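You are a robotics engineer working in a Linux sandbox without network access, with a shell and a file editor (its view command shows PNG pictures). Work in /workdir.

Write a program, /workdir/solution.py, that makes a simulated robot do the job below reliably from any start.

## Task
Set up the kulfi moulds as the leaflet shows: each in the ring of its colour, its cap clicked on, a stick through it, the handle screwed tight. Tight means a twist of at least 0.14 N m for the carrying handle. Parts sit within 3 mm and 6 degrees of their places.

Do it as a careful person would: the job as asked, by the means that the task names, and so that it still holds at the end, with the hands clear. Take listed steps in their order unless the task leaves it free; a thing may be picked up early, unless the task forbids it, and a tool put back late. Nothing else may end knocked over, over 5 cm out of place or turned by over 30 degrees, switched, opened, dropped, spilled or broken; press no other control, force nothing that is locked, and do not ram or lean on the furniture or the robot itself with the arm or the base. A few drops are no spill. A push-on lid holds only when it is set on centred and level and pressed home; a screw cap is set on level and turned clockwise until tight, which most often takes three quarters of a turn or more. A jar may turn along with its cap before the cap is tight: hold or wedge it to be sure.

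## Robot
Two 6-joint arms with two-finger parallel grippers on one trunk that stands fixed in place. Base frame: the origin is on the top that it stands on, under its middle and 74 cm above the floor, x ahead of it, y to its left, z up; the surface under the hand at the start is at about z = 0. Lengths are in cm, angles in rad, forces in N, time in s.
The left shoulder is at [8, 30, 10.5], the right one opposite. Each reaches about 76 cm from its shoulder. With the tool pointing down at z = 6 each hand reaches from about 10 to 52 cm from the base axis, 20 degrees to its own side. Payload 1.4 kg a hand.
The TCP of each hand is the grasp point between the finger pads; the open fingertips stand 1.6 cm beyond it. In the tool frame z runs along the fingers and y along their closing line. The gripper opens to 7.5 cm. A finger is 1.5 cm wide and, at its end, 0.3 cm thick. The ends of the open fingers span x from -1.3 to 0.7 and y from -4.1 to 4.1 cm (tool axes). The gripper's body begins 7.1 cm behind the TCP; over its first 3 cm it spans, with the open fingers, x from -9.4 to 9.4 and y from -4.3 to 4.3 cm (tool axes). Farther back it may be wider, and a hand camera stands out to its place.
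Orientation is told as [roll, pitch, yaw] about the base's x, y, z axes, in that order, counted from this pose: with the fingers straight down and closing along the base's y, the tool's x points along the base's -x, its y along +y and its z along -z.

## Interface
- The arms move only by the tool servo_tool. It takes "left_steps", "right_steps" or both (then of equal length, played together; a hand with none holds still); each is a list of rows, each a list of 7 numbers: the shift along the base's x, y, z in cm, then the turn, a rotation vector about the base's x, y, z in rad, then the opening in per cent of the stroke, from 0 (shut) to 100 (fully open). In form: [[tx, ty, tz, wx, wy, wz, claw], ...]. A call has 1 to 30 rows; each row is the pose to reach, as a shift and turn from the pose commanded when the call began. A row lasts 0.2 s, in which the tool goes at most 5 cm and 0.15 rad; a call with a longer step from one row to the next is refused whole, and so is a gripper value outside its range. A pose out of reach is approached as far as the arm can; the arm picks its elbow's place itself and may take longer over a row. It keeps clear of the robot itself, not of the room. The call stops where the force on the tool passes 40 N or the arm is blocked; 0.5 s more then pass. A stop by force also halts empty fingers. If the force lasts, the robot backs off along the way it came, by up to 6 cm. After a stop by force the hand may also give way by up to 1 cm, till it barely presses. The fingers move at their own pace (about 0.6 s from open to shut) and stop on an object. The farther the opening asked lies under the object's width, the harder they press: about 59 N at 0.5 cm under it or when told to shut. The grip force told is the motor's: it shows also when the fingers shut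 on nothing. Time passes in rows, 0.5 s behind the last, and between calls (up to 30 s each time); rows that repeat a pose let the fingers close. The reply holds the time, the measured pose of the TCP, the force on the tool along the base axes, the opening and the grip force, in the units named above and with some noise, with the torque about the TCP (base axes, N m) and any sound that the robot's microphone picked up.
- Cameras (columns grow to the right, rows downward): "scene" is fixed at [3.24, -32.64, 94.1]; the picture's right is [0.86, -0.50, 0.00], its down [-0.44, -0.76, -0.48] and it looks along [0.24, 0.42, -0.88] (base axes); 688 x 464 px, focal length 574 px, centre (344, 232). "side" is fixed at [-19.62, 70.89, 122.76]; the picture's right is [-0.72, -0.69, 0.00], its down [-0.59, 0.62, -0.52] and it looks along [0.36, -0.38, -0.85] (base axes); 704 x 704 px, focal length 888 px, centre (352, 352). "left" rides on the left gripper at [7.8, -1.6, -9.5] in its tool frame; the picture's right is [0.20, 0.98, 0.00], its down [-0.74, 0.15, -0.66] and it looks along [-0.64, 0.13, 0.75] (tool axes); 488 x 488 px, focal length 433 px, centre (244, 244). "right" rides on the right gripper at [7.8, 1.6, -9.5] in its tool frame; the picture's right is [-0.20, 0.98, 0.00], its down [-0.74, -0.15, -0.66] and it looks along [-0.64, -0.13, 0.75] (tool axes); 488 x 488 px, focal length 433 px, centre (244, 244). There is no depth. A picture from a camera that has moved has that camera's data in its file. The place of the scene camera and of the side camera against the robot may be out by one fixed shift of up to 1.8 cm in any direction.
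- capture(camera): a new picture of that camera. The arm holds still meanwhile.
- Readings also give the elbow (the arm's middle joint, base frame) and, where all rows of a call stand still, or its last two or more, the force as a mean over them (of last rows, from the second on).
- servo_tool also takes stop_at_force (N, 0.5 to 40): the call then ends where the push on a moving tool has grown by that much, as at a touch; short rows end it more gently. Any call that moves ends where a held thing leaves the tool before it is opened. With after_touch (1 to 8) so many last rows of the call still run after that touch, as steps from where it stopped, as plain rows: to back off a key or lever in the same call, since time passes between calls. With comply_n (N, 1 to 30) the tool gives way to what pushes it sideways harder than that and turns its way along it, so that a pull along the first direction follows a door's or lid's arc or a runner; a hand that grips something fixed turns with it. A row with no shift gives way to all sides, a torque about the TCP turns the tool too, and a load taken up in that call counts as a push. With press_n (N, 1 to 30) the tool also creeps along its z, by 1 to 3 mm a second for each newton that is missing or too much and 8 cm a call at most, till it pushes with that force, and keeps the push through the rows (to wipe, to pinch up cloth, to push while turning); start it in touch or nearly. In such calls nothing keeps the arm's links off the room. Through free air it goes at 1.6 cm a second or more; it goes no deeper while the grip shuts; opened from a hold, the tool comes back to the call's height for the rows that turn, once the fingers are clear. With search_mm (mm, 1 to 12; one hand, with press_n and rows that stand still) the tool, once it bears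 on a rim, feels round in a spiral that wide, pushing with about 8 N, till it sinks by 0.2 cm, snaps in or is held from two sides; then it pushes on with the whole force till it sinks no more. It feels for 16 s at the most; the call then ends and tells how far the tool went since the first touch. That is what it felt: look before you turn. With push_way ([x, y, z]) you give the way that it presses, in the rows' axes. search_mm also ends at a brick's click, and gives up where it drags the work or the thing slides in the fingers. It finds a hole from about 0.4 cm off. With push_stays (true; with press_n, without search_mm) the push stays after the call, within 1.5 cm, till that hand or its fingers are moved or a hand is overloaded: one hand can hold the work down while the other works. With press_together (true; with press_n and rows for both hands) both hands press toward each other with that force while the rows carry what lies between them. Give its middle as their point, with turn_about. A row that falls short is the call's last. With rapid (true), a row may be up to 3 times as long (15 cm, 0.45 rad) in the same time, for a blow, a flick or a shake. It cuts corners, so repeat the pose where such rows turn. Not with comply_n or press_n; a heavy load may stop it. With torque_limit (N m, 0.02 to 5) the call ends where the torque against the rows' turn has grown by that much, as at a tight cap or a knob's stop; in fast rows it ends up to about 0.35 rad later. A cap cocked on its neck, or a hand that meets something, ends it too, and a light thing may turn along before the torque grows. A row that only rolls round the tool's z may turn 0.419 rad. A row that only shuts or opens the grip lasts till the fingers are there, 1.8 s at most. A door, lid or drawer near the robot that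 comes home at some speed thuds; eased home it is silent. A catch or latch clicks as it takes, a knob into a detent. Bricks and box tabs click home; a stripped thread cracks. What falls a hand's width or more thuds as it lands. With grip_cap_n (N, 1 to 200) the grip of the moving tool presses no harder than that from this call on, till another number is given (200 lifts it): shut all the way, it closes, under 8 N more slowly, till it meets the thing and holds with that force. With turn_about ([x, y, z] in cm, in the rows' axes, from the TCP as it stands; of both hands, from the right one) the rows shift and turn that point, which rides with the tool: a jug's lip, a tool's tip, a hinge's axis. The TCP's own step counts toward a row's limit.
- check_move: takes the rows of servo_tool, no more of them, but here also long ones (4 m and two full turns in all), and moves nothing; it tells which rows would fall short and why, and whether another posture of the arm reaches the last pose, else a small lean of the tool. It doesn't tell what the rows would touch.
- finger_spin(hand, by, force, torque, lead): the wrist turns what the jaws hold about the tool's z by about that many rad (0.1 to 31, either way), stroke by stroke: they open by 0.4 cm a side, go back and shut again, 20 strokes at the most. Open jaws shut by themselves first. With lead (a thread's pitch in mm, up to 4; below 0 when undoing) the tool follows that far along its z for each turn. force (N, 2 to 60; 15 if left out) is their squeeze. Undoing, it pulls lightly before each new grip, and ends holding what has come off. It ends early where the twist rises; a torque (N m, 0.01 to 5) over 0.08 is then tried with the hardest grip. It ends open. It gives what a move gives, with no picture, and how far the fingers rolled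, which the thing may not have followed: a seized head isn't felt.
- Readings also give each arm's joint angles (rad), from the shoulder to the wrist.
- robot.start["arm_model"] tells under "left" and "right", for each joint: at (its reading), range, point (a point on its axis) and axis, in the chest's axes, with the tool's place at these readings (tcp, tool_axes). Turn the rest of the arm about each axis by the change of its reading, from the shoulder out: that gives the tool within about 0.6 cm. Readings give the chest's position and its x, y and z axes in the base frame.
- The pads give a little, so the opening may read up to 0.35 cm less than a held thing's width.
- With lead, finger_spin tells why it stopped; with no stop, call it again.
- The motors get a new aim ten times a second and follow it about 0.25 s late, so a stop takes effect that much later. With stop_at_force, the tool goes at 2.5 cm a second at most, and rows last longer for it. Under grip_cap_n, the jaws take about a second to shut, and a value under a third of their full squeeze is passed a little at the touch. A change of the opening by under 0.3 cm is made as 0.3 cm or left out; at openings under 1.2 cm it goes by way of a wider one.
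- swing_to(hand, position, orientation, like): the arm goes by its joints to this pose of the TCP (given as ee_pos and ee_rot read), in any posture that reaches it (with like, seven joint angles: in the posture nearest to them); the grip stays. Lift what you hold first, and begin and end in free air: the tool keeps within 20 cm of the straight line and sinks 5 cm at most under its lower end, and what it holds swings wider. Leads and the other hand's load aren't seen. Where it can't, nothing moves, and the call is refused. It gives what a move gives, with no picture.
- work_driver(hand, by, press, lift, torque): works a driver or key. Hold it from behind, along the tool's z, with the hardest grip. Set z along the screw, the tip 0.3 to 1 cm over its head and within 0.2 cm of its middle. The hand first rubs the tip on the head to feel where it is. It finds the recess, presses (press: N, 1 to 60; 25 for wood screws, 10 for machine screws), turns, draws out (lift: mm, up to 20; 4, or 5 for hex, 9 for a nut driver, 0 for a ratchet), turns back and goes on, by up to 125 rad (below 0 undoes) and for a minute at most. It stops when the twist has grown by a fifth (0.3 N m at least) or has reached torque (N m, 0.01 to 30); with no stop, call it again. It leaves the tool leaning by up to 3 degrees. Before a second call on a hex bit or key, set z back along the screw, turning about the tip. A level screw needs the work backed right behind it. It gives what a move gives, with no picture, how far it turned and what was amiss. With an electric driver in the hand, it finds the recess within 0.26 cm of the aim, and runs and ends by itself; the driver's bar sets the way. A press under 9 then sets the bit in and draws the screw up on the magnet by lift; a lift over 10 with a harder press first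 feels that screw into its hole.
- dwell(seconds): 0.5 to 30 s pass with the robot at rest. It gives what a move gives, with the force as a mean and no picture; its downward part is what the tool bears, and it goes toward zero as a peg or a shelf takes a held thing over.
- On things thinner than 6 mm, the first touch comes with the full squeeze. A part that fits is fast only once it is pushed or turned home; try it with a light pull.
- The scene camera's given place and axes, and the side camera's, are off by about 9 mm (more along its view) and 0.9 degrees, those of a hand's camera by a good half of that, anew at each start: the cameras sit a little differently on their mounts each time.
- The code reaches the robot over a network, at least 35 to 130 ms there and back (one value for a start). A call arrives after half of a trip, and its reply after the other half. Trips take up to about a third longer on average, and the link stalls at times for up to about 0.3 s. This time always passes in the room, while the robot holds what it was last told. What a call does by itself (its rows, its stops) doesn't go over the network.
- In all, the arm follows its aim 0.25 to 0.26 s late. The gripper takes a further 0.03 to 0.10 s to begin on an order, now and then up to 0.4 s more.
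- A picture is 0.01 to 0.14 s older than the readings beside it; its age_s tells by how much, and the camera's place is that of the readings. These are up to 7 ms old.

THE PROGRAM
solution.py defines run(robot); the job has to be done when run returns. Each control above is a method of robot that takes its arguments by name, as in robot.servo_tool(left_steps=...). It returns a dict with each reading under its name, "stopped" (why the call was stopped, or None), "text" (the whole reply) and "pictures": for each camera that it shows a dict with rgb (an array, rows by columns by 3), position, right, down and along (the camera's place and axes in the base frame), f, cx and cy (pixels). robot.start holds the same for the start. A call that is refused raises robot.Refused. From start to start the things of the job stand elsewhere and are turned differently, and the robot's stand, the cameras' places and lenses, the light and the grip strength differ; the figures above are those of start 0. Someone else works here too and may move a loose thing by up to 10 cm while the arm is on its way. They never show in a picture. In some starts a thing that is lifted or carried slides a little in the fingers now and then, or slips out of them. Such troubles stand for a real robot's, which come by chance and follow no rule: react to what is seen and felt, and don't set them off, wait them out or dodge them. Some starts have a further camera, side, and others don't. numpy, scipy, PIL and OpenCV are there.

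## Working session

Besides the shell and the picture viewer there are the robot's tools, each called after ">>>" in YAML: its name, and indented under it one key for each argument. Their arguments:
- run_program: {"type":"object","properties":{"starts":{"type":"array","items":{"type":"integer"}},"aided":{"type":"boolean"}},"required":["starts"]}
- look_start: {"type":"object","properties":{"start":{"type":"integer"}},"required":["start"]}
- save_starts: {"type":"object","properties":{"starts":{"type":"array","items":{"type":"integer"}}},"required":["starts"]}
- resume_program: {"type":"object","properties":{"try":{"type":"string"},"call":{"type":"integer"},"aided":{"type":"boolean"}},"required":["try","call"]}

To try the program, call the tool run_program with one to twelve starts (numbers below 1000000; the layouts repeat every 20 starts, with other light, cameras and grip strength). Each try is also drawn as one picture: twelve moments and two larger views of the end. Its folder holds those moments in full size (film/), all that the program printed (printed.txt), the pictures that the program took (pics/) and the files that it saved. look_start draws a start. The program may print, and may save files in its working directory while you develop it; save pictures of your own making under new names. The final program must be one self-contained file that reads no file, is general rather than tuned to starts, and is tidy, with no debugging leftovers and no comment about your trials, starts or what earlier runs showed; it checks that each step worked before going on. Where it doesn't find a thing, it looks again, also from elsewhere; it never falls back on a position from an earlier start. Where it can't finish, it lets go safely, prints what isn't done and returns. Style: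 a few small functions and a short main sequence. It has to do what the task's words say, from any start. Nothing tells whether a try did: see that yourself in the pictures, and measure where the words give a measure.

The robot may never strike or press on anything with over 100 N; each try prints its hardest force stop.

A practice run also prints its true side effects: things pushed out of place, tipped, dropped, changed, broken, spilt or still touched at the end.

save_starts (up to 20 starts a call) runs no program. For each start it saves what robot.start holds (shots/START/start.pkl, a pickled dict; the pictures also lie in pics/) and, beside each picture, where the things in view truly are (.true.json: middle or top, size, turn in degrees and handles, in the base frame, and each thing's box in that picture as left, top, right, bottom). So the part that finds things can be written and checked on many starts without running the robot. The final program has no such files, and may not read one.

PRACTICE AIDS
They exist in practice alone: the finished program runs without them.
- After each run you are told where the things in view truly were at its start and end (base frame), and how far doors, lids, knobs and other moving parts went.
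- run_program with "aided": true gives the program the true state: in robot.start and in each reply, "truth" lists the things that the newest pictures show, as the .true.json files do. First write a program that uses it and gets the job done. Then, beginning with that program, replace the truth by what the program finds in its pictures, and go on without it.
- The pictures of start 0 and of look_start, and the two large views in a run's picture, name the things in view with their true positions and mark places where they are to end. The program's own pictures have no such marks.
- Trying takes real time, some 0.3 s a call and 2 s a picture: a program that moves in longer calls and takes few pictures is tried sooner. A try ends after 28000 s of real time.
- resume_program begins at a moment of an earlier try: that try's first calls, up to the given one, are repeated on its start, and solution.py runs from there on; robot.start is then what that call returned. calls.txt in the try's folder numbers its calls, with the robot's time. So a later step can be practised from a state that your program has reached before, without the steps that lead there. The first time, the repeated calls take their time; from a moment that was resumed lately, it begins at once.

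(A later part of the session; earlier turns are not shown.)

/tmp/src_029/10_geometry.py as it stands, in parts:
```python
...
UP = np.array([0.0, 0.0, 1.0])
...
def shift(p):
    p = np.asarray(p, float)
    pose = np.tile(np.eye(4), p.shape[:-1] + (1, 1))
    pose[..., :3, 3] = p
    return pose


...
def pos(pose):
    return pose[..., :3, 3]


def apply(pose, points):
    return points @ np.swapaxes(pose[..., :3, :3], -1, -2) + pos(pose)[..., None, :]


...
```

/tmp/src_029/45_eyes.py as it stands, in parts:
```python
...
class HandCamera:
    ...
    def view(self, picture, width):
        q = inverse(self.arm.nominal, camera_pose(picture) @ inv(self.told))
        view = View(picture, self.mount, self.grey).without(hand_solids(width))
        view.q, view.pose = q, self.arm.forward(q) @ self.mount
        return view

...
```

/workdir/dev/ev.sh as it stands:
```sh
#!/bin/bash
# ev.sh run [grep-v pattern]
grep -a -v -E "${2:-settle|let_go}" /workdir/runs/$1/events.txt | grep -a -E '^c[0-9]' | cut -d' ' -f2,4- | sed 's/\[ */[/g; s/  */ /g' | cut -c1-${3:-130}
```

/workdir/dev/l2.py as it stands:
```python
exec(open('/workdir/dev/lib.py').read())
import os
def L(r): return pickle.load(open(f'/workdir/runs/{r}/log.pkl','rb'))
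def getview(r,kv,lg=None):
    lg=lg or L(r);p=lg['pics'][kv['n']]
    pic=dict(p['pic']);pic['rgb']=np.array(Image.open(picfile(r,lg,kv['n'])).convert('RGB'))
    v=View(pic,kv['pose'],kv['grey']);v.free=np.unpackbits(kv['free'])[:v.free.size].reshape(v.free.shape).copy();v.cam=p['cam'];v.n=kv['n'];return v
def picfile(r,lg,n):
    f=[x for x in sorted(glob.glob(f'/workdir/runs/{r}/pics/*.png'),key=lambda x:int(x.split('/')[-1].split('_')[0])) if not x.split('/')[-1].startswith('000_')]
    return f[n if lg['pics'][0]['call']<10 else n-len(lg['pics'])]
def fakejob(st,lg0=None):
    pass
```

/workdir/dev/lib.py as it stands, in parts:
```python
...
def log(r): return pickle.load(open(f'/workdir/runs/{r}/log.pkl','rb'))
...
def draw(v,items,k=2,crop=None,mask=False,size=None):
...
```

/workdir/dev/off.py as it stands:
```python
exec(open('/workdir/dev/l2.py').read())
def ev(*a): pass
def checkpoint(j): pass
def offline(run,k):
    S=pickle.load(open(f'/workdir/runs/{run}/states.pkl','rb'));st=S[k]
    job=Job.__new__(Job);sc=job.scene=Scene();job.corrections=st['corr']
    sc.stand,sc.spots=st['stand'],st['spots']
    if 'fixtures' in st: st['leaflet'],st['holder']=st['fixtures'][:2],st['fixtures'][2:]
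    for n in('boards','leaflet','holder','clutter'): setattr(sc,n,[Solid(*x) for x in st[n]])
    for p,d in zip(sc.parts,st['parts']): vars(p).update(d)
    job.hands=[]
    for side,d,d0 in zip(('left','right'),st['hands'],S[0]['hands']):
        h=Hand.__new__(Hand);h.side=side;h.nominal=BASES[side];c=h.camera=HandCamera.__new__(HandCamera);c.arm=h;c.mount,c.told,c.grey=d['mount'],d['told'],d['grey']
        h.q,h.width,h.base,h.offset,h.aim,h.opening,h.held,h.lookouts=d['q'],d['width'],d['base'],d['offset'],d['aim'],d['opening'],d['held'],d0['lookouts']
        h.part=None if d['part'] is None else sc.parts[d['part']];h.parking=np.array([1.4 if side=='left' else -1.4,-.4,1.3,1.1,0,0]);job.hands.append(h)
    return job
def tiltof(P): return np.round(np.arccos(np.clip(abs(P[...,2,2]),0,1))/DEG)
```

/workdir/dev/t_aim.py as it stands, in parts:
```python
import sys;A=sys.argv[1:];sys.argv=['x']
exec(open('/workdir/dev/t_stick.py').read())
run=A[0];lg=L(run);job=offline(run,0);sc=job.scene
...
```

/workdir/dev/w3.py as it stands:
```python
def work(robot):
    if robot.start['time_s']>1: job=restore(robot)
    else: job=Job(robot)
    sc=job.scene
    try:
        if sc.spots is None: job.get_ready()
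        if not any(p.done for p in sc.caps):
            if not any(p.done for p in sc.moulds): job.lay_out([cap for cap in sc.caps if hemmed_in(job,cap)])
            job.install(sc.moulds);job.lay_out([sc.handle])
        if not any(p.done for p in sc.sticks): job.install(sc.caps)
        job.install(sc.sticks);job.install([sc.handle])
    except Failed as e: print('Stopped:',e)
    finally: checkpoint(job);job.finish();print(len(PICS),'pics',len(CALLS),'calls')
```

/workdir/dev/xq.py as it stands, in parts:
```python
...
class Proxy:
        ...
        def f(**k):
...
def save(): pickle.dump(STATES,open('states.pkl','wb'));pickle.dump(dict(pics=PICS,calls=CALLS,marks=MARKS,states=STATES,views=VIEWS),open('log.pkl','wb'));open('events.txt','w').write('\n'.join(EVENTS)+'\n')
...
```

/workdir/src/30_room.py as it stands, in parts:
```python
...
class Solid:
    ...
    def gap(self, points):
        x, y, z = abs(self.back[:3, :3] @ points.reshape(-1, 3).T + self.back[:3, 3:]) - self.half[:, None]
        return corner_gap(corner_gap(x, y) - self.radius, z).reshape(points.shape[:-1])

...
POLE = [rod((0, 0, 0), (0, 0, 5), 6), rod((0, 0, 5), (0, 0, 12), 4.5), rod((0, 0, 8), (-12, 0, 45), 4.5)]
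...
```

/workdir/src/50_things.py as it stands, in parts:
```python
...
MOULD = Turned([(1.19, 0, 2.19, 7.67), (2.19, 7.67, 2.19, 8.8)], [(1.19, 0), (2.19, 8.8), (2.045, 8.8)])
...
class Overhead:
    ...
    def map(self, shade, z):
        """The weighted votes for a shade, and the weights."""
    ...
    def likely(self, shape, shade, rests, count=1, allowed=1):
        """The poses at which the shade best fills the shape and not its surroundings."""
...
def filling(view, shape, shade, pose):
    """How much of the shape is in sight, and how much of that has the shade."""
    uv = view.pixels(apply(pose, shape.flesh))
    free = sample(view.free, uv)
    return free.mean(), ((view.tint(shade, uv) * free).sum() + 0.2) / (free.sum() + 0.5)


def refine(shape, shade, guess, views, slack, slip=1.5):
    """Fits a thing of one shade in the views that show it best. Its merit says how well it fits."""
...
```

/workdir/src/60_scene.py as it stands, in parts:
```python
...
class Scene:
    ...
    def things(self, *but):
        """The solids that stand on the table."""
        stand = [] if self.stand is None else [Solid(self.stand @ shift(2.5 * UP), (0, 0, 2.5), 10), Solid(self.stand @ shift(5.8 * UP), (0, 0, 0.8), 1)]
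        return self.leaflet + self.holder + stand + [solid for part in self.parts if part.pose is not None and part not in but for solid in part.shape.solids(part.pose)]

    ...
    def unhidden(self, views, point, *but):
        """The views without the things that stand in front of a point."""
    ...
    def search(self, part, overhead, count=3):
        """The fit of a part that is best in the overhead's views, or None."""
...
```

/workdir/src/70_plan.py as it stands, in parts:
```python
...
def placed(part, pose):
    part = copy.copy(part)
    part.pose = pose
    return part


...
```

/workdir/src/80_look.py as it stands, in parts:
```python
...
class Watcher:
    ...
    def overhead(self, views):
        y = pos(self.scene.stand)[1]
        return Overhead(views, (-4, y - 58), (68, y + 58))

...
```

View /workdir/v/m.png

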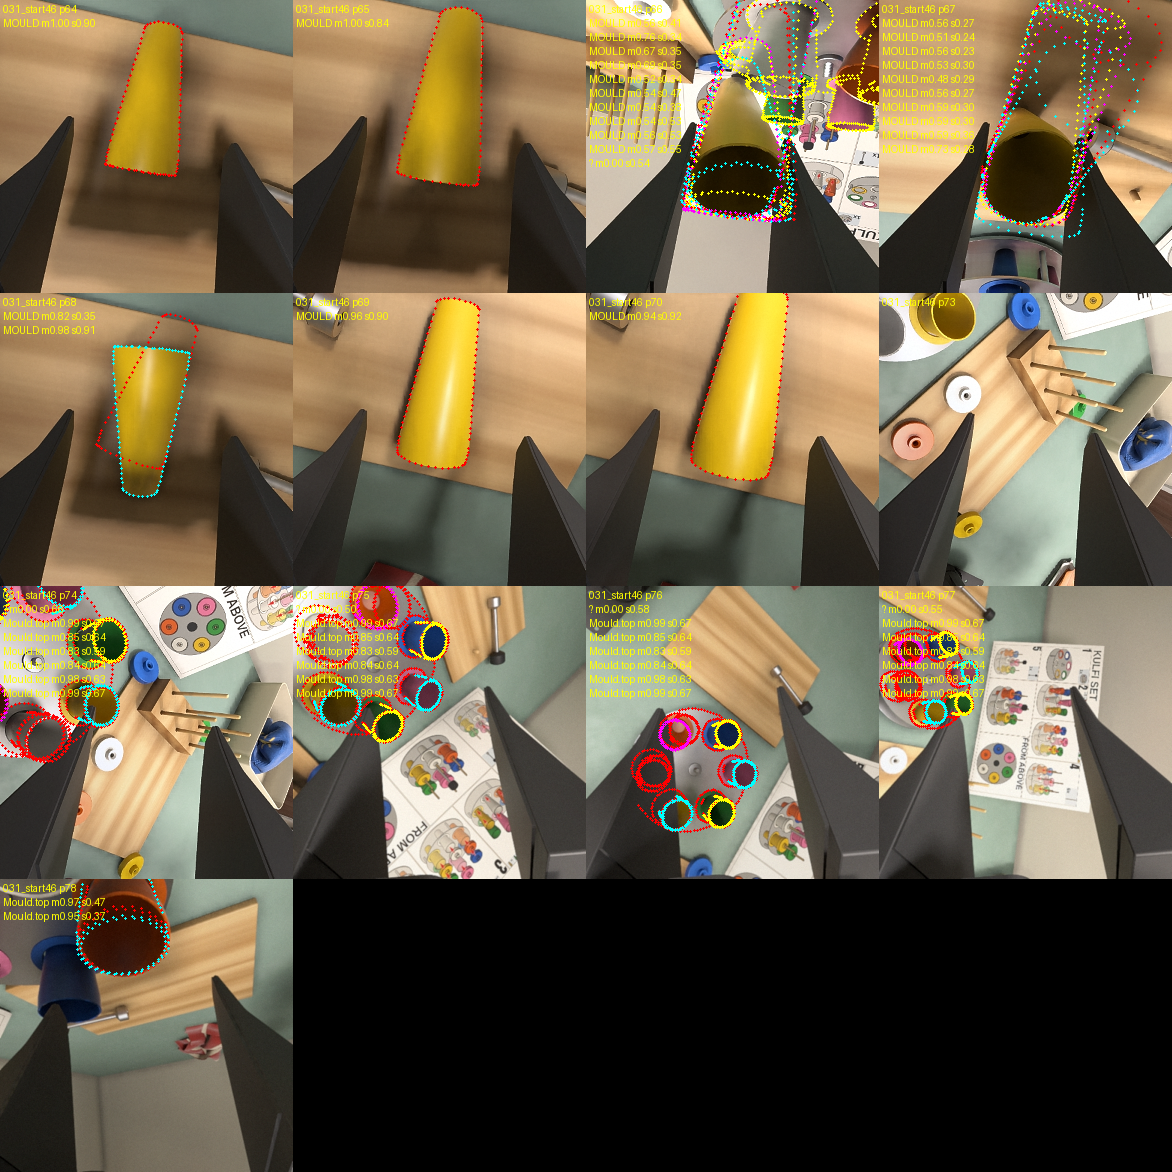

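```bash
cd /workdir && dev/ev.sh 031_start46 "let_go|head pan" 150 | grep -a -E "inspect"; cat > dev/t_white.py <<'E'
import sys;A=sys.argv[1:];sys.argv=['x']
exec(open('/workdir/dev/t_stick.py').read())
run=A[0];lg=L(run);job=offline(run,0);sc=job.scene
views=[getview(run,kv,lg) for kv in lg['views']['survey']]
part=sc.moulds[3];part.pose=None;o=job.overhead(views)
true=shift([27.5,40.7,0.9])
points=o.places+1.5*UP;allowed=np.min([solid.gap(points) for solid in POLE+sc.things(part)],0)>0.5
for g in o.likely(part.shape,'white',part.rests,10,allowed): print(placed(part,g).middle,round(g[2,2],2))
vs=sorted(views,key=lambda view:-np.prod(filling(view,MOULD,'white',true))*view.f/np.linalg.norm(pos(view.pose)-pos(true)))[:6]
cl=list(sc.unhidden(vs,apply(true,MOULD.core)[1],part));f=refine(MOULD,'white',true,cl,(1.5,1.5,.02,.003,.003,.2));print(f.merit,f.support,f.seen,pos(f.pose),[np.round(filling(v,MOULD,'white',true),2) for v in cl],[v.n for v in vs])
ims=[draw(v,[(MOULD,f.pose)],2,crop=None,mask=True) for v in cl]
ims=[cv2.resize(np.array(i),(488,488)) for i in ims]
ms=[]
for z in(2.5,5.5,8.5):
    m=o.map('white',z);ms.append(cv2.resize(np.repeat((255*m[...,0]/(m[...,1]+.08)).astype(np.uint8)[...,None],3,2)[20:110,110:200],(488,488)))
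Image.fromarray(np.vstack([np.hstack(ims[:3]),np.hstack(ims[3:6]),np.hstack(ms)])).resize((1200,1200)).save('/workdir/v/m.png')
E
python3 dev/t_white.py 031_start52
```

```text
p77 inspect pink mould 0.67 0.99 [0. -0.03 -0.08]
p77 inspect blue mould 0.64 0.85 [0. 0.02 -0.12]
p77 inspect orange mould 0.59 0.83 [-0.59 -1.34 -0.4 ]
p77 inspect white mould 0.64 0.84 [0.12 -0.69 0.14]
p77 inspect yellow mould 0.63 0.98 [0.14 0.06 0.02]
p77 inspect green mould 0.67 0.99 [0.15 -0.03 -0.31]
[ 67.92 -29.73   2.14] 0.12
[ 62.71 -30.36   4.68] 0.88
[-3.71 53.14  4.68] 0.88
[-4.21 65.64  4.68] 0.88
[ 45.71 -41.36   4.68] 0.88
[-3.71 62.64  4.68] 0.88
[-3.21 50.14  4.68] 0.88
[50.08 37.    2.14] 0.12
[-3.71 59.14  4.68] 0.88
[-1.21 47.14  4.68] 0.88
0.5998998591796856 0.7865833044364773 392 [27.63 40.32  0.91] [array([0.8 , 0.84]), array([0.61, 0.98]), array([0.51, 0.98]), array([1.  , 0.43]), array([0.61, 0.97]), array([0.59, 0.98])] [12, 17, 2, 26, 14, 27]
```

View /workdir/v/m.png

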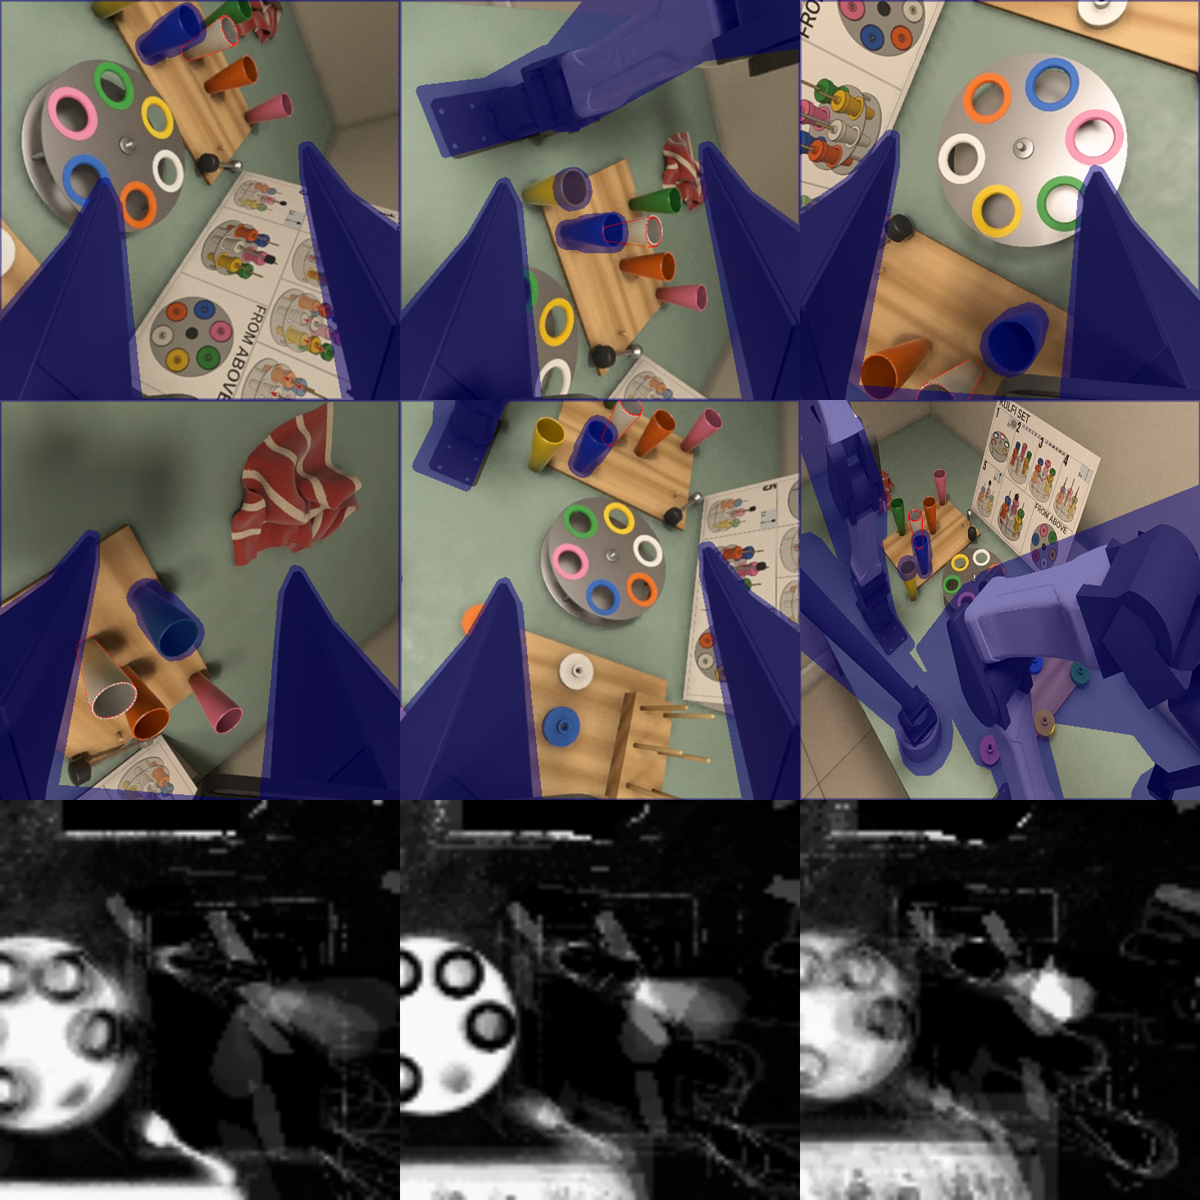

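```bash
cd /workdir && python3 - <<'E'
exec(open('/workdir/dev/l2.py').read())
for f in sorted(glob.glob('/workdir/runs/0[23][189]*/log.pkl')):
    r=f.split('/')[-2];lg=L(r)
    hist={}
    for n,p in enumerate(lg['pics']):
        for x in p['truth'] or []:
            if 'kulfi mould' in x['name'] and abs(x['centre'][2]-5.15)<.12:
                h=hist.setdefault(x['name'][:3],[])
                if not h or h[-1]!=x['tilt']: h.append(x['tilt'])
    print(r,{k:v for k,v in hist.items() if max(v)>1})
E
grep -a -h "inspect.*mould" runs/0{28,29,31}*/events.txt | awk '{print}' | python3 -c "
import sys,re,numpy as np
v=[]
for l in sys.stdin:
    m=re.search(r'\[(.*)\]',l);x=np.array(m.group(1).split(),float);v.append(np.hypot(*x[:2]))
print(np.sort(v).round(2)[-25:],len(v))"; grep -a -c straighten runs/0{28,29,31}*/events.txt | grep -v :0
```

```text
021_start28 {}
028_start22 {}
028_start26 {}
028_start27 {}
028_start31 {}
028_start32 {'ora': [0, 2, 1, 6, 2, 1, 0], 'pin': [0, 5, 21], 'gre': [0, 2, 1, 0], 'blu': [0, 4, 5, 6, 17, 23, 22, 21]}
028_start33 {'yel': [0, 2], 'blu': [2, 1, 0]}
029_start22 {'yel': [0, 1, 0, 4, 3, 2, 1, 0, 20, 22, 21], 'whi': [0, 1, 0, 21], 'gre': [4, 3, 0, 3, 23, 22, 21, 7, 2, 1, 2, 1, 5, 1, 2, 0, 23, 21]}
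029_start24 {}
029_start26 {'yel': [0, 3, 0]}
029_start27 {}
029_start33 {}
029_start40 {}
029_start45 {}
029_start49 {'whi': [0, 3, 4, 3, 0]}
029_start55 {'gre': [0, 2]}
031_start41 {}
031_start43 {}
031_start44 {}
031_start46 {'whi': [1, 12, 10], 'ora': [82, 2, 21], 'yel': [3]}
031_start48 {'pin': [2, 1, 0], 'gre': [1, 0, 6, 0]}
031_start51 {}
031_start52 {}
031_start56 {'whi': [83, 0]}
031_start57 {}
031_start58 {}
[0.19 0.19 0.2  0.2  0.2  0.21 0.21 0.22 0.23 0.23 0.23 0.23 0.24 0.25
 0.25 0.25 0.26 0.26 0.26 0.27 0.27 0.28 0.39 0.7  1.46] 120
runs/028_start32/events.txt:1
runs/031_start44/events.txt:1
runs/031_start48/events.txt:1
```

```bash
cd /workdir && dev/ev.sh 031_start46 "let_go|head pan" 150 | grep -a -A42 "MOVE 3" | grep -a -v "fit . stand"| cut -c1-140; for s in 44 48; do dev/ev.sh 031_start$s "let_go|head pan" 150 | grep -a -B14 "straighten" | grep -a -v "fit . stand"| cut -c1-140; done;  python3 dev/vm.py 0.6 4 031_start46 49 50 51 57 58 59 60 71 72
```

```text
p46 MOVE 3 call 177 white mould left 6.5 False 0.1
p47 fit MOULD white f0.97 s0.99 n62 [-0.13 0.04 0.05] [-2.1 -0.8 -0.1]
p47 .spot white mould e[-0.16 0.08 -0.03] 82/83
p48 fit MOULD white f0.97 s0.96 n62 [0.02 -0.01 0.01] [0.1 0. -0.1]
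p48 .spot white mould e[-0.13 0.07 -0.02] 82/83
p48 .settle [-0.08 -0.06 -0.13 -0.15 0.32 -0.01] [-0.5 -0.2 1.6]
p48 .take white mould left cost 6.5 tilt 16 w 4.15 held [-0.25 0. 7.01]
p49 fit MOULD white f0.81 s0.86 n37 [0.12 -0.24 0.19] [0.5 -0.2 -1.5]
p49 .find_seat [-0.92 -0.55 2.23 0.8 0.14 -0.17] tilt 40
p49 .settle [0.08 -0.06 0.52 -0.71 -0.68 0.08] [-1.2 0.5 0.5]
p50 fit MOULD white f0.20 s0.83 n39 [-0.03 -0.01 -0.22] [0.1 2.5 -0.3]
p50 miss [-0.39 0.2 ] 0.06 [0.99 0.24]
p50 .settle [0.06 -0.12 -0.57 -0.07 0.85 -0.81] [1.1 -1.5 0.2]
p51 fit MOULD white f0.18 s0.87 n39 [-0.04 0.03 0.12] [-0.1 -1.2 0.4]
p51 miss [0.08 0.17] 1.7 [1.59 0.46]
p51 ready [0.04 0.03 5.06] [0.3 1.5 0.5]
p51 dipped [0.09 -0.01 4.45] [-0.5 0.5 1.5]
p51 enter [0.01 0.04 3.95] [1.3 -1.1 1.2]
p51 .settle [0.07 -0.01 -0.16 -0.24 -0.21 0. ] [0.2 0.5 1.3]
p51 MOVE 4 call 214 orange mould left 5.8 [16. 7.47 1.13] 1.3
p52 fit MOULD orange f0.95 s0.94 n47 [-0.23 -0.01 0.48] [0.1 0.3 0.1]
p52 .spot orange mould e[0.01 0.16 0.31] 83/83
p53 fit MOULD orange f0.96 s0.93 n56 [-0.03 -0.05 -0.01] [0. 0.1 0.2]
p53 .spot orange mould e[-0.01 0.13 0.3 ] 83/83
p53 .settle [-0.08 0.09 -0. 0.02 0.24 -0.11] [-0.5 -0.1 1.4]
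p53 .take orange mould left cost 5.8 tilt 26 w 4.19 held [0.1 0. 7.05]
p54 fit MOULD orange f1.00 s0.66 n65 [-0.22 0.07 0.38] [0.3 -1.2 0.9]
p54 fit MOULD orange f0.99 s0.30 n48 [0.22 0.15 -0.08] [0.1 0.2 -0.5]
p54 fit MOULD orange f0.99 s0.29 n42 [0.87 0.07 0.14] [0.1 -5.5 -0.3]
p54 fit MOULD orange f1.00 s0.28 n72 [-1.14 0.06 0.16] [0.1 6.5 0.3]
p54 fit MOULD orange f1.00 s0.53 n57 [-0.16 0.19 -0.43] [0.4 4.4 1.5]
p54 fit MOULD orange f1.00 s0.67 n65 [-0.22 0.08 0.39] [0.3 -1.2 0.9]
p54 fit MOULD orange f0.98 s0.51 n61 [0.73 -0.08 -0.03] [-0.7 -1. -1.3]
p54 fit MOULD orange f0.95 s0.37 n56 [-0.68 -0.04 -0.54] [-0.2 2. -0.3]
p54 fit MOULD orange f0.95 s0.37 n57 [-0.57 -0. -0.12] [0.4 -1. 0.4]
p54 fit MOULD orange f0.89 s0.40 n51 [0.55 -0. -0.89] [-0.1 -0.6 -0. ]
p54 .settle [0.01 -0.08 0.12 -0.35 -0.05 0.02] [0.3 0.6 0.4]
p54 MOVE 5 call 229 orange mould right 5.1 False 0.1
p55 fit MOULD orange f0.75 s0.76 n104 [-0.1 0.02 -0.06] [0. -0. -0.2]
p55 .spot orange mould e[-0.02 -0.08 -0.06] 83/83
p159 fit CAP green f0.97 s0.75 n278 [0. -0.02 -0.02] [0.1 0.1 0. ]
p159 fit CAP green f0.97 s0.75 n278 [0. -0.02 -0.02] [0.1 0.1 0. ]
p159 fit CAP green f0.97 s0.75 n278 [0. -0.02 -0.02] [0.1 0.1 0. ]
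p159 fit CAP green f0.97 s0.75 n278 [0. -0.02 -0.02] [0.1 0.1 0. ]
p159 fit CAP green f0.97 s0.75 n278 [0. -0.02 -0.02] [0.1 0.1 0. ]
p159 inspect green cap 0.75 0.97 [0.01 -0.02 -0.02]
p160 fit CAP yellow f0.88 s0.81 n99 [-0.51 -0.48 0.19] [-1.6 1.8 -0. ]
p160 .spot yellow cap e[-0.28 -0.11 0.13] 0/0
p161 fit CAP yellow f0.92 s0.85 n96 [0.11 0.12 0.03] [0. -0.1 0. ]
p161 .spot yellow cap e[-0.17 0.01 0.17] 0/0
p161 .settle [0.14 0.03 0.18 -0.01 -0.06 0.28] [2.5 -1. 0.3]
p161 .take yellow cap left cost 2.6 tilt 15 w 5.02 held [-0.63 0. 1.77]
p162 .settle [0.12 -0.04 0.12 0.05 1.01 0.08] [-0.6 -0.2 -1.3]
p162 .straighten yellow cap
p109 fit CAP green f0.99 s0.80 n625 [0.07 -0.16 -0.01] [4.6 1.7 0. ]
p109 fit CAP green f0.99 s0.80 n625 [0.07 -0.16 -0.01] [4.6 1.7 0. ]
p109 fit CAP green f0.99 s0.80 n625 [0.07 -0.16 -0.01] [4.6 1.7 0. ]
p109 fit CAP green f0.99 s0.80 n625 [0.07 -0.16 -0.01] [4.6 1.7 0. ]
p109 fit CAP green f0.99 s0.80 n625 [0.07 -0.16 -0.01] [4.6 1.7 0. ]
p109 inspect green cap 0.8 0.99 [0.13 -0.31 -0.01]
p110 fit CAP green f0.99 s0.82 n126 [-0.16 -0.07 0.33] [0.5 -0.3 -0.1]
p110 .spot green cap e[-0.05 -0.15 0.27] 5/6
p111 fit CAP green f0.99 s0.85 n126 [-0.02 -0.03 0.03] [-0.1 0. 0. ]
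p111 .spot green cap e[-0.07 -0.19 0.3 ] 5/6
p111 .settle [0.07 0.04 0.15 0.47 -0.57 0.27] [3.2 -2.5 0.5]
p111 .take green cap left cost 4.7 tilt 21 w 4.93 held [-0.71 0. 1.51]
p112 .settle [0.03 0. -0.01 0.21 -0.12 0.2 ] [2.2 -1.4 0.5]
p112 .straighten green cap
```

View /workdir/v/m.png

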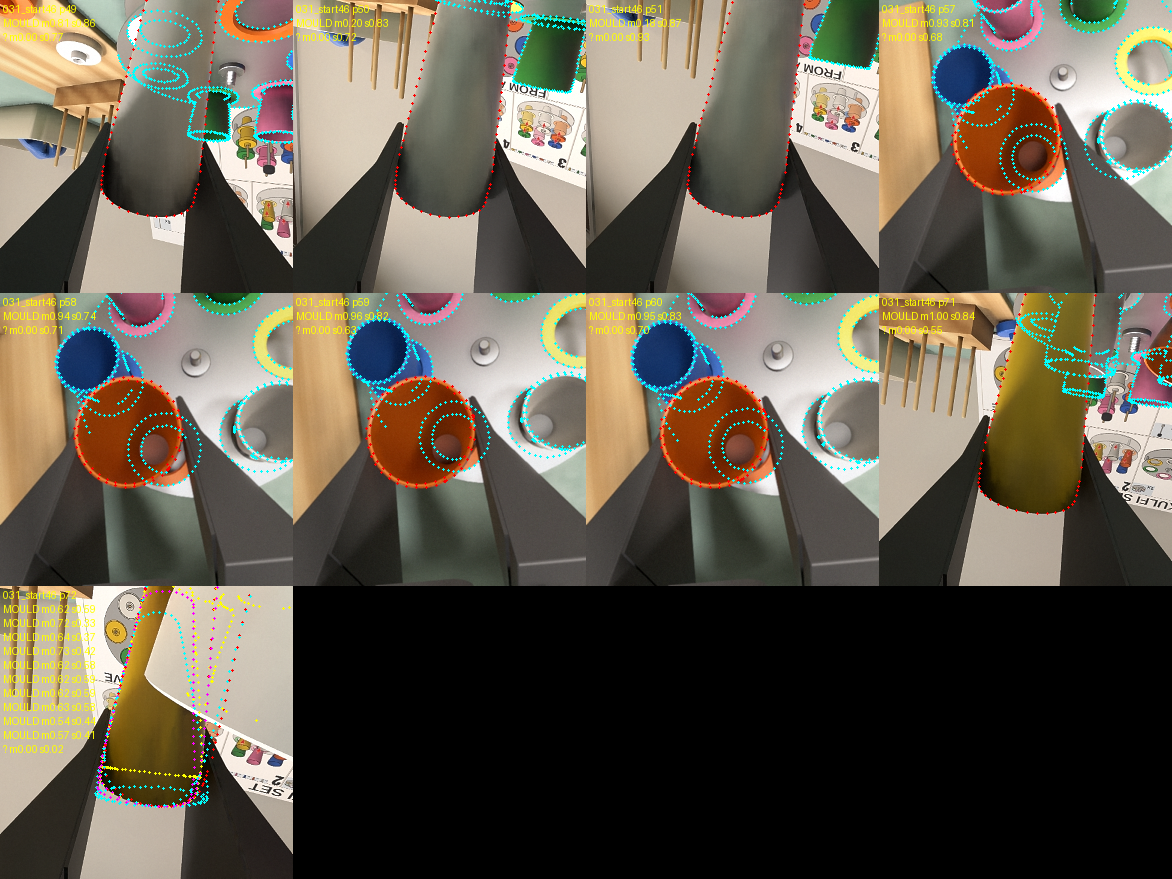

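```bash
cd /workdir; wc -l src/*.py dev/xq.py dev/w2.py dev/w3.py; cat mk.sh; cat src/10_geometry.py src/20_arm.py
```

```text
   153 src/10_geometry.py
   155 src/20_arm.py
   115 src/30_room.py
   254 src/40_vision.py
    79 src/45_eyes.py
   128 src/50_things.py
   280 src/60_scene.py
   132 src/70_plan.py
   242 src/80_look.py
   473 src/85_job.py
    56 dev/xq.py
    78 dev/w2.py
    13 dev/w3.py
  2158 total
#!/bin/bash
cd /workdir; cat src/[1-8]*.py dev/xq.py "$@" > solution.py
"""Sets up the kulfi moulds: moulds into their rings, caps on, sticks in, handle screwed tight.

Lengths are in cm and angles in rad. A pose is a 4 x 4 matrix in the base frame.
"""
import copy
from contextlib import suppress
from functools import cached_property

import cv2
import numpy as np
from scipy.spatial.transform import Rotation

UP = np.array([0.0, 0.0, 1.0])
DEG = np.pi / 180


# ---------------------------------------------------------------- geometry

def unit(v):
    return v / np.maximum(np.linalg.norm(v, axis=-1, keepdims=True), 1e-12)


def grid(*axes):
    return np.stack(np.meshgrid(*axes, indexing="ij"), -1).reshape(-1, len(axes))


def shift(p):
    p = np.asarray(p, float)
    pose = np.tile(np.eye(4), p.shape[:-1] + (1, 1))
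    pose[..., :3, 3] = p
    return pose


def turn(axis, angle):
    """Rotation about the x (0), y (1) or z (2) axis."""
    angle = np.asarray(angle, float)
    i, j = (axis + 1) % 3, (axis + 2) % 3
    pose = np.tile(np.eye(4), angle.shape + (1, 1))
    pose[..., i, i] = pose[..., j, j] = np.cos(angle)
    pose[..., j, i], pose[..., i, j] = np.sin(angle), -np.sin(angle)
    return pose


def twist(x):
    """The pose that a shift and a rotation vector make."""
    pose = np.eye(4)
    pose[:3, :3], pose[:3, 3] = cv2.Rodrigues(np.array(x[3:6], float))[0], x[:3]
    return pose


def rotvec(pose):
    return Rotation.from_matrix(pose[..., :3, :3].reshape(-1, 3, 3)).as_rotvec().reshape(pose.shape[:-2] + (3,))


def pos(pose):
    return pose[..., :3, 3]


def apply(pose, points):
    return points @ np.swapaxes(pose[..., :3, :3], -1, -2) + pos(pose)[..., None, :]


def inv(pose):
    return np.linalg.inv(pose)


def nudged(pose, x):
    """The pose, shifted along and turned about the base's axes at its own origin."""
    return shift(pos(pose)) @ twist(x) @ shift(-pos(pose)) @ pose


def difference(a, b):
    """The shift and turn from pose b to pose a."""
    return np.concatenate([pos(a) - pos(b), rotvec(a @ inv(b))], -1)


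def standing(p, axis=UP):
    """The pose at p whose z points along axis."""
    normal = np.cross(UP, axis)
    return twist([*p, *(unit(normal + [1e-9, 0, 0]) * np.arctan2(np.linalg.norm(normal), axis[2]))])


def level(pose):
    """The pose on the table top that has the same place and heading."""
    return shift(pos(pose) * [1, 1, 0]) @ turn(2, np.arctan2(pose[1, 0], pose[0, 0]))


def hand_pose(heading, tilt):
    """Tool axes with the camera behind the fingers, which point down and by tilt along the heading."""
    return turn(2, heading) @ turn(1, np.pi - np.asarray(tilt))


def between(a, b, shares):
    """Poses on the straight line from a to b."""
    w = rotvec(b @ inv(a))
    poses = np.array([twist([0, 0, 0, *(w * s)]) @ a for s in shares])
    poses[:, :3, 3] = pos(a) + np.outer(shares, pos(b) - pos(a))
    return poses


# ---------------------------------------------------------------- kinematics

BASES = {"left": shift([6, 30, 10.5]), "right": shift([6, -30, 10.5])}
LOWER = np.array([-2.58, -1.53, 0.45, -1.535, -1.535, -2.059])
UPPER = np.array([2.58, 2.059, 3.054, 1.535, 1.535, 2.059])
UPPER_ARM, FOREARM, WRIST, HAND = 26.4, np.array([24.5, 0, 6.0]), 7.4, np.array([4.4, 0, 16.63])


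def links(base, q):
    """Frames of the shoulder, elbow, wrist pitch joint, wrist centre and tool."""
    shoulder = base @ turn(2, q[..., 0]) @ shift([2, 0, 0]) @ turn(1, q[..., 1])
    elbow = shoulder @ shift(UPPER_ARM * UP) @ turn(1, q[..., 2] - np.pi / 2)
    pitch = elbow @ shift(FOREARM) @ turn(1, q[..., 3])
    wrist = pitch @ shift([WRIST, 0, 0])
    tool = wrist @ turn(2, q[..., 4]) @ turn(1, np.pi / 2) @ turn(2, q[..., 5]) @ shift(HAND)
    return shoulder, elbow, pitch, wrist, tool


def forward(base, q):
    return links(base, q)[-1]


def inverse(base, pose):
    """Joint angles for tool poses; they lie outside the limits where a pose is out of reach."""
    pose = inv(base) @ pose
    x, z, w = pose[..., :3, 0], pose[..., :3, 2], pos(pose @ shift(-HAND))
    azimuth = np.arctan2(w[..., 1], w[..., 0])
    out = turn(2, azimuth)[..., :3, 0]
    pitch = np.arctan2(-z[..., 2], (z * out).sum(-1))
    yaw = np.arcsin(np.clip((z * np.cross(UP, out)).sum(-1), -1, 1))
    r = np.hypot(w[..., 0], w[..., 1]) - 2 - WRIST * np.cos(pitch)
    h = w[..., 2] + WRIST * np.sin(pitch)
    d = np.hypot(r, h)
    lean = np.arctan2(r, h) - np.arccos(np.clip((UPPER_ARM**2 + d**2 - FOREARM @ FOREARM) / (2 * UPPER_ARM * d), -1, 1))
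    fore = np.arctan2(UPPER_ARM * np.cos(lean) - h, r - UPPER_ARM * np.sin(lean)) + np.arctan2(FOREARM[2], FOREARM[0])
    back = -np.sin(pitch)[..., None] * out - np.cos(pitch)[..., None] * UP
    roll = np.arctan2((np.cross(back, x) * z).sum(-1), (back * x).sum(-1))
    beyond = (d - UPPER_ARM - np.linalg.norm(FOREARM)).clip(0)
    return np.stack([azimuth, lean, fore - lean + np.pi / 2 - beyond, pitch - fore, yaw, roll], -1)


def droop(q):
    """How far gravity takes the joints beyond their readings, through the play of their gears."""
    fore = q[..., 1] + q[..., 2] - np.pi / 2
    pitch = fore + q[..., 3]
    wrist = np.cos(pitch) * (1.02 + 0.67 * np.cos(q[..., 4]))
    shoulder = 7.36 * np.sin(q[..., 1]) + 4.73 * np.cos(fore - 0.28) + wrist
    side = -0.67 * np.sin(pitch) * np.sin(q[..., 4])
    return np.stack([0 * side, 0.4 * np.tanh(shoulder / 0.4), 0 * side, 0.25 * np.tanh(wrist / 0.15), 0.27 * np.tanh(side / 0.06), 0 * side], -1) * DEG


def joint_room(q):
    return np.minimum(q - LOWER, UPPER - q).min(-1)


# ---------------------------------------------------------------- arms

FRICTION = np.array([4, 12, 12, 12, 10, 8]) * 1e-3     # how far each joint stops short of its command
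STIFFNESS = np.array([80, 80, 80, 10, 10, 10]) * 100   # N cm / rad
WRIST_LEAD = np.array([0, 0, 0, 0.55, 0.55, 0.55])     # rows by which the slower joints are led
SHOULDER, FULL_OPENING = np.eye(6)[1], 7.5


def eased(n):
    shares = np.arange(1, n + 1) / n
    return shares - np.sin(2 * np.pi * shares) / 9


class Failed(Exception):
    """A step did not work."""


class Arm:
    """One arm. Joint angles are as the motors read them; poses are true ones, by the calibrated base and joint offsets."""

    def __init__(self, robot, side):
        self.robot, self.side = robot, side
        self.nominal = self.base = BASES[side]
        self.offset = np.zeros(6)
        self.opening, self.snapped = FULL_OPENING, False
        self.note(robot.start)
        self.aim = self.q

    def note(self, reply):
        side = self.side
        pose = shift(reply[side + "_ee_pos"])
        pose[:3, :3] = Rotation.from_euler("xyz", reply[side + "_ee_rot"]).as_matrix()
        self.q = inverse(self.nominal, pose @ turn(1, np.pi))
        self.width = reply[side + "_grip_width"]
        self.force, self.torque = np.array(reply[side + "_force"]), np.array(reply[side + "_wrist_torque"])
        self.snapped |= "snap" in reply.get("text", "")
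        self.reply = reply

    def links(self, q):
        return links(self.base, q + self.offset + droop(q))

    def forward(self, q):
        return self.links(q)[-1]

    def inverse(self, pose):
        q = inverse(self.base, pose) - self.offset
        return q - droop(q - droop(q))

    @property
    def pose(self):
        return self.forward(self.q)

    def jacobian(self, point):
        """Shift of a point that rides with the tool, and turn of the tool, for each joint."""
        return difference(self.forward(self.q + 1e-5 * np.eye(6)) @ shift(point), self.pose @ shift(point)).T / 1e-5

    def send(self, commands, **options):
        """Plays commanded joint angles as rows, in as many calls as it takes. Tells whether a torque limit ended them."""
        poses, commands = [forward(self.nominal, self.aim)], np.clip(commands, LOWER - [0, 0, 0.1, 0, 0, 0], UPPER)
        for pose in forward(self.nominal, commands):
            n = int(max(np.linalg.norm(pos(pose) - pos(poses[-1])) / 4.9, np.linalg.norm(rotvec(pose @ inv(poses[-1]))) / 0.147)) + 1
            poses.extend(between(poses[-1], pose, np.arange(1, n + 1) / n))
        for first in range(0, len(poses) - 1, 30):
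            part = np.array(poses[first + 1:first + 31])
            rows = np.c_[difference(part, poses[first]), np.full(len(part), 100 * self.opening / FULL_OPENING)].tolist()
            try:
                self.note(self.robot.servo_tool(**{self.side + "_steps": rows}, **options))
            except self.robot.Refused as refusal:
                raise Failed(f"a move was refused: {refusal}")
            stop = self.reply["stopped"]
            self.aim = self.q if stop else inverse(self.nominal, part[-1])
            if stop and "torque grew" in stop:
                return True
            if stop or np.linalg.norm(pos(forward(self.nominal, self.q) - part[-1])) > 2.5 and "reach" in self.reply["text"]:
                raise Failed(f"the {self.side} arm was stopped: {stop or 'out of reach'}")
        self.aim = commands[-1]
        return False

    def follow(self, path, rest=1, **options):
        """Moves through joint angles, one set a row, making up for friction and for the slow wrist."""
        path = np.vstack([self.q, np.clip(path, LOWER, UPPER), np.clip(path[-1], LOWER, UPPER)])
        held, slack, commands = self.q, np.clip(self.aim - self.q, -2.5 * FRICTION, 2.5 * FRICTION), []
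        for before, now, after in zip(path, path[1:], path[2:]):
            way, moves = np.sign(now - held), abs(now - held) > 1e-3
            slack = np.where(moves, way * np.maximum(way * slack, FRICTION), slack)
            held = np.where(moves, now, held)
            commands.append(held + slack + WRIST_LEAD * (after - before) / 2 * (len(path) > 3))
        commands += [held + slack] * rest
        return self.send(commands, **options)

    def swing(self, stops):
        """Moves through free air from one set of joint angles to the next."""
        path = []
        for a, b in zip([self.q] + stops, stops):
            poses = self.forward(a + np.outer(np.linspace(0, 1, 9), b - a))
            steps = difference(poses[1:], poses[:-1])
            rows = np.maximum(np.linalg.norm(steps[:, :3], axis=1) / 2.9, np.linalg.norm(steps[:, 3:], axis=1) / 0.085).sum()
            path.extend(a + np.outer(eased(int(max(rows, abs(b - a).max() / 0.12)) + 1), b - a))
        self.follow(np.array(path))
        short = stops[-1] - self.q
        self.aim = self.aim - np.where(abs(short) > 0.03, 1, 0.2) * short

    def line(self, goal, step=3.0, rest=1):
        """Moves the tool straight to goal, easing in and out; a joint at its limit stays there."""
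        way = difference(goal, self.pose)
        n = int(max(np.linalg.norm(way[:3]) / step, np.linalg.norm(way[3:]) / 0.09)) + 1
        path = self.inverse(between(self.pose, goal, eased(n)))
        if joint_room(path).min() < -0.25:
            raise Failed("a straight move leaves the arm's reach")
        self.follow(path, rest)

    def arc(self, goal, point, height):
        """The pose from which the shoulder alone lowers a point that rides with the tool by height, ending at goal."""
        return self.forward(self.inverse(goal).clip(LOWER - 0.2) + SHOULDER * height / self.jacobian(point)[2, 1])

    def dip(self, goal, point):
        """Brings a point to the height at which goal has it. The shoulder does it alone, so that no other joint's friction throws it aside."""
        rise = pos((goal - self.pose) @ shift(point))[2]
        if abs(rise) > 0.12:
            self.follow(self.q + np.outer(eased(int(abs(rise) / 0.25) + 1), SHOULDER * rise / self.jacobian(point)[2, 1]))

    def trim(self, goal, point, within):
        """Brings a point the last millimetres sideways to where goal has it, with the wrist alone."""
        weights = np.array([1, 1, 0.1, 2, 2, 2])
        for _ in range(4):
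            miss = difference(goal @ shift(point), self.pose @ shift(point))
            if np.hypot(*miss[:2]) < within:
                return
            change = np.linalg.lstsq(weights[:, None] * self.jacobian(point)[:, 3:], weights * miss, rcond=None)[0]
            self.follow(np.array([self.q + np.r_[0, 0, 0, change]]))

    def settle(self, goal, point=(0, 0, 0), within=0.08, height=0.25):
        """Brings a point that rides with the tool to where goal has it."""
        for _ in range(4):
            miss = difference(goal @ shift(point), self.pose @ shift(point))
            if np.hypot(*miss[:2]) > 0.6 or abs(miss[2]) > 0.8 or np.linalg.norm(miss[3:]) > 2.5 * DEG:
                self.line(goal, 0.6, rest=0)
            elif abs(miss[2]) > height:
                self.dip(goal, point)
        self.trim(goal, point, within)

    def press(self, force, point=(0, 0, 0), rows=4):
        """Bears down through a point that rides with the tool, by leading the soft joints."""
        bend = self.jacobian(point)[2] * -force / STIFFNESS
        self.send(self.aim + np.outer(np.arange(1, rows + 1) / rows, bend))

    def relax(self):
        """Stops pressing on whatever the tool bears on."""
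        self.send([self.q + np.clip(self.aim - self.q, -FRICTION, FRICTION) / 2])

    def grip(self, opening, force=None):
        self.opening = opening
        self.send([self.aim], **({"grip_cap_n": force} if force else {}))
```

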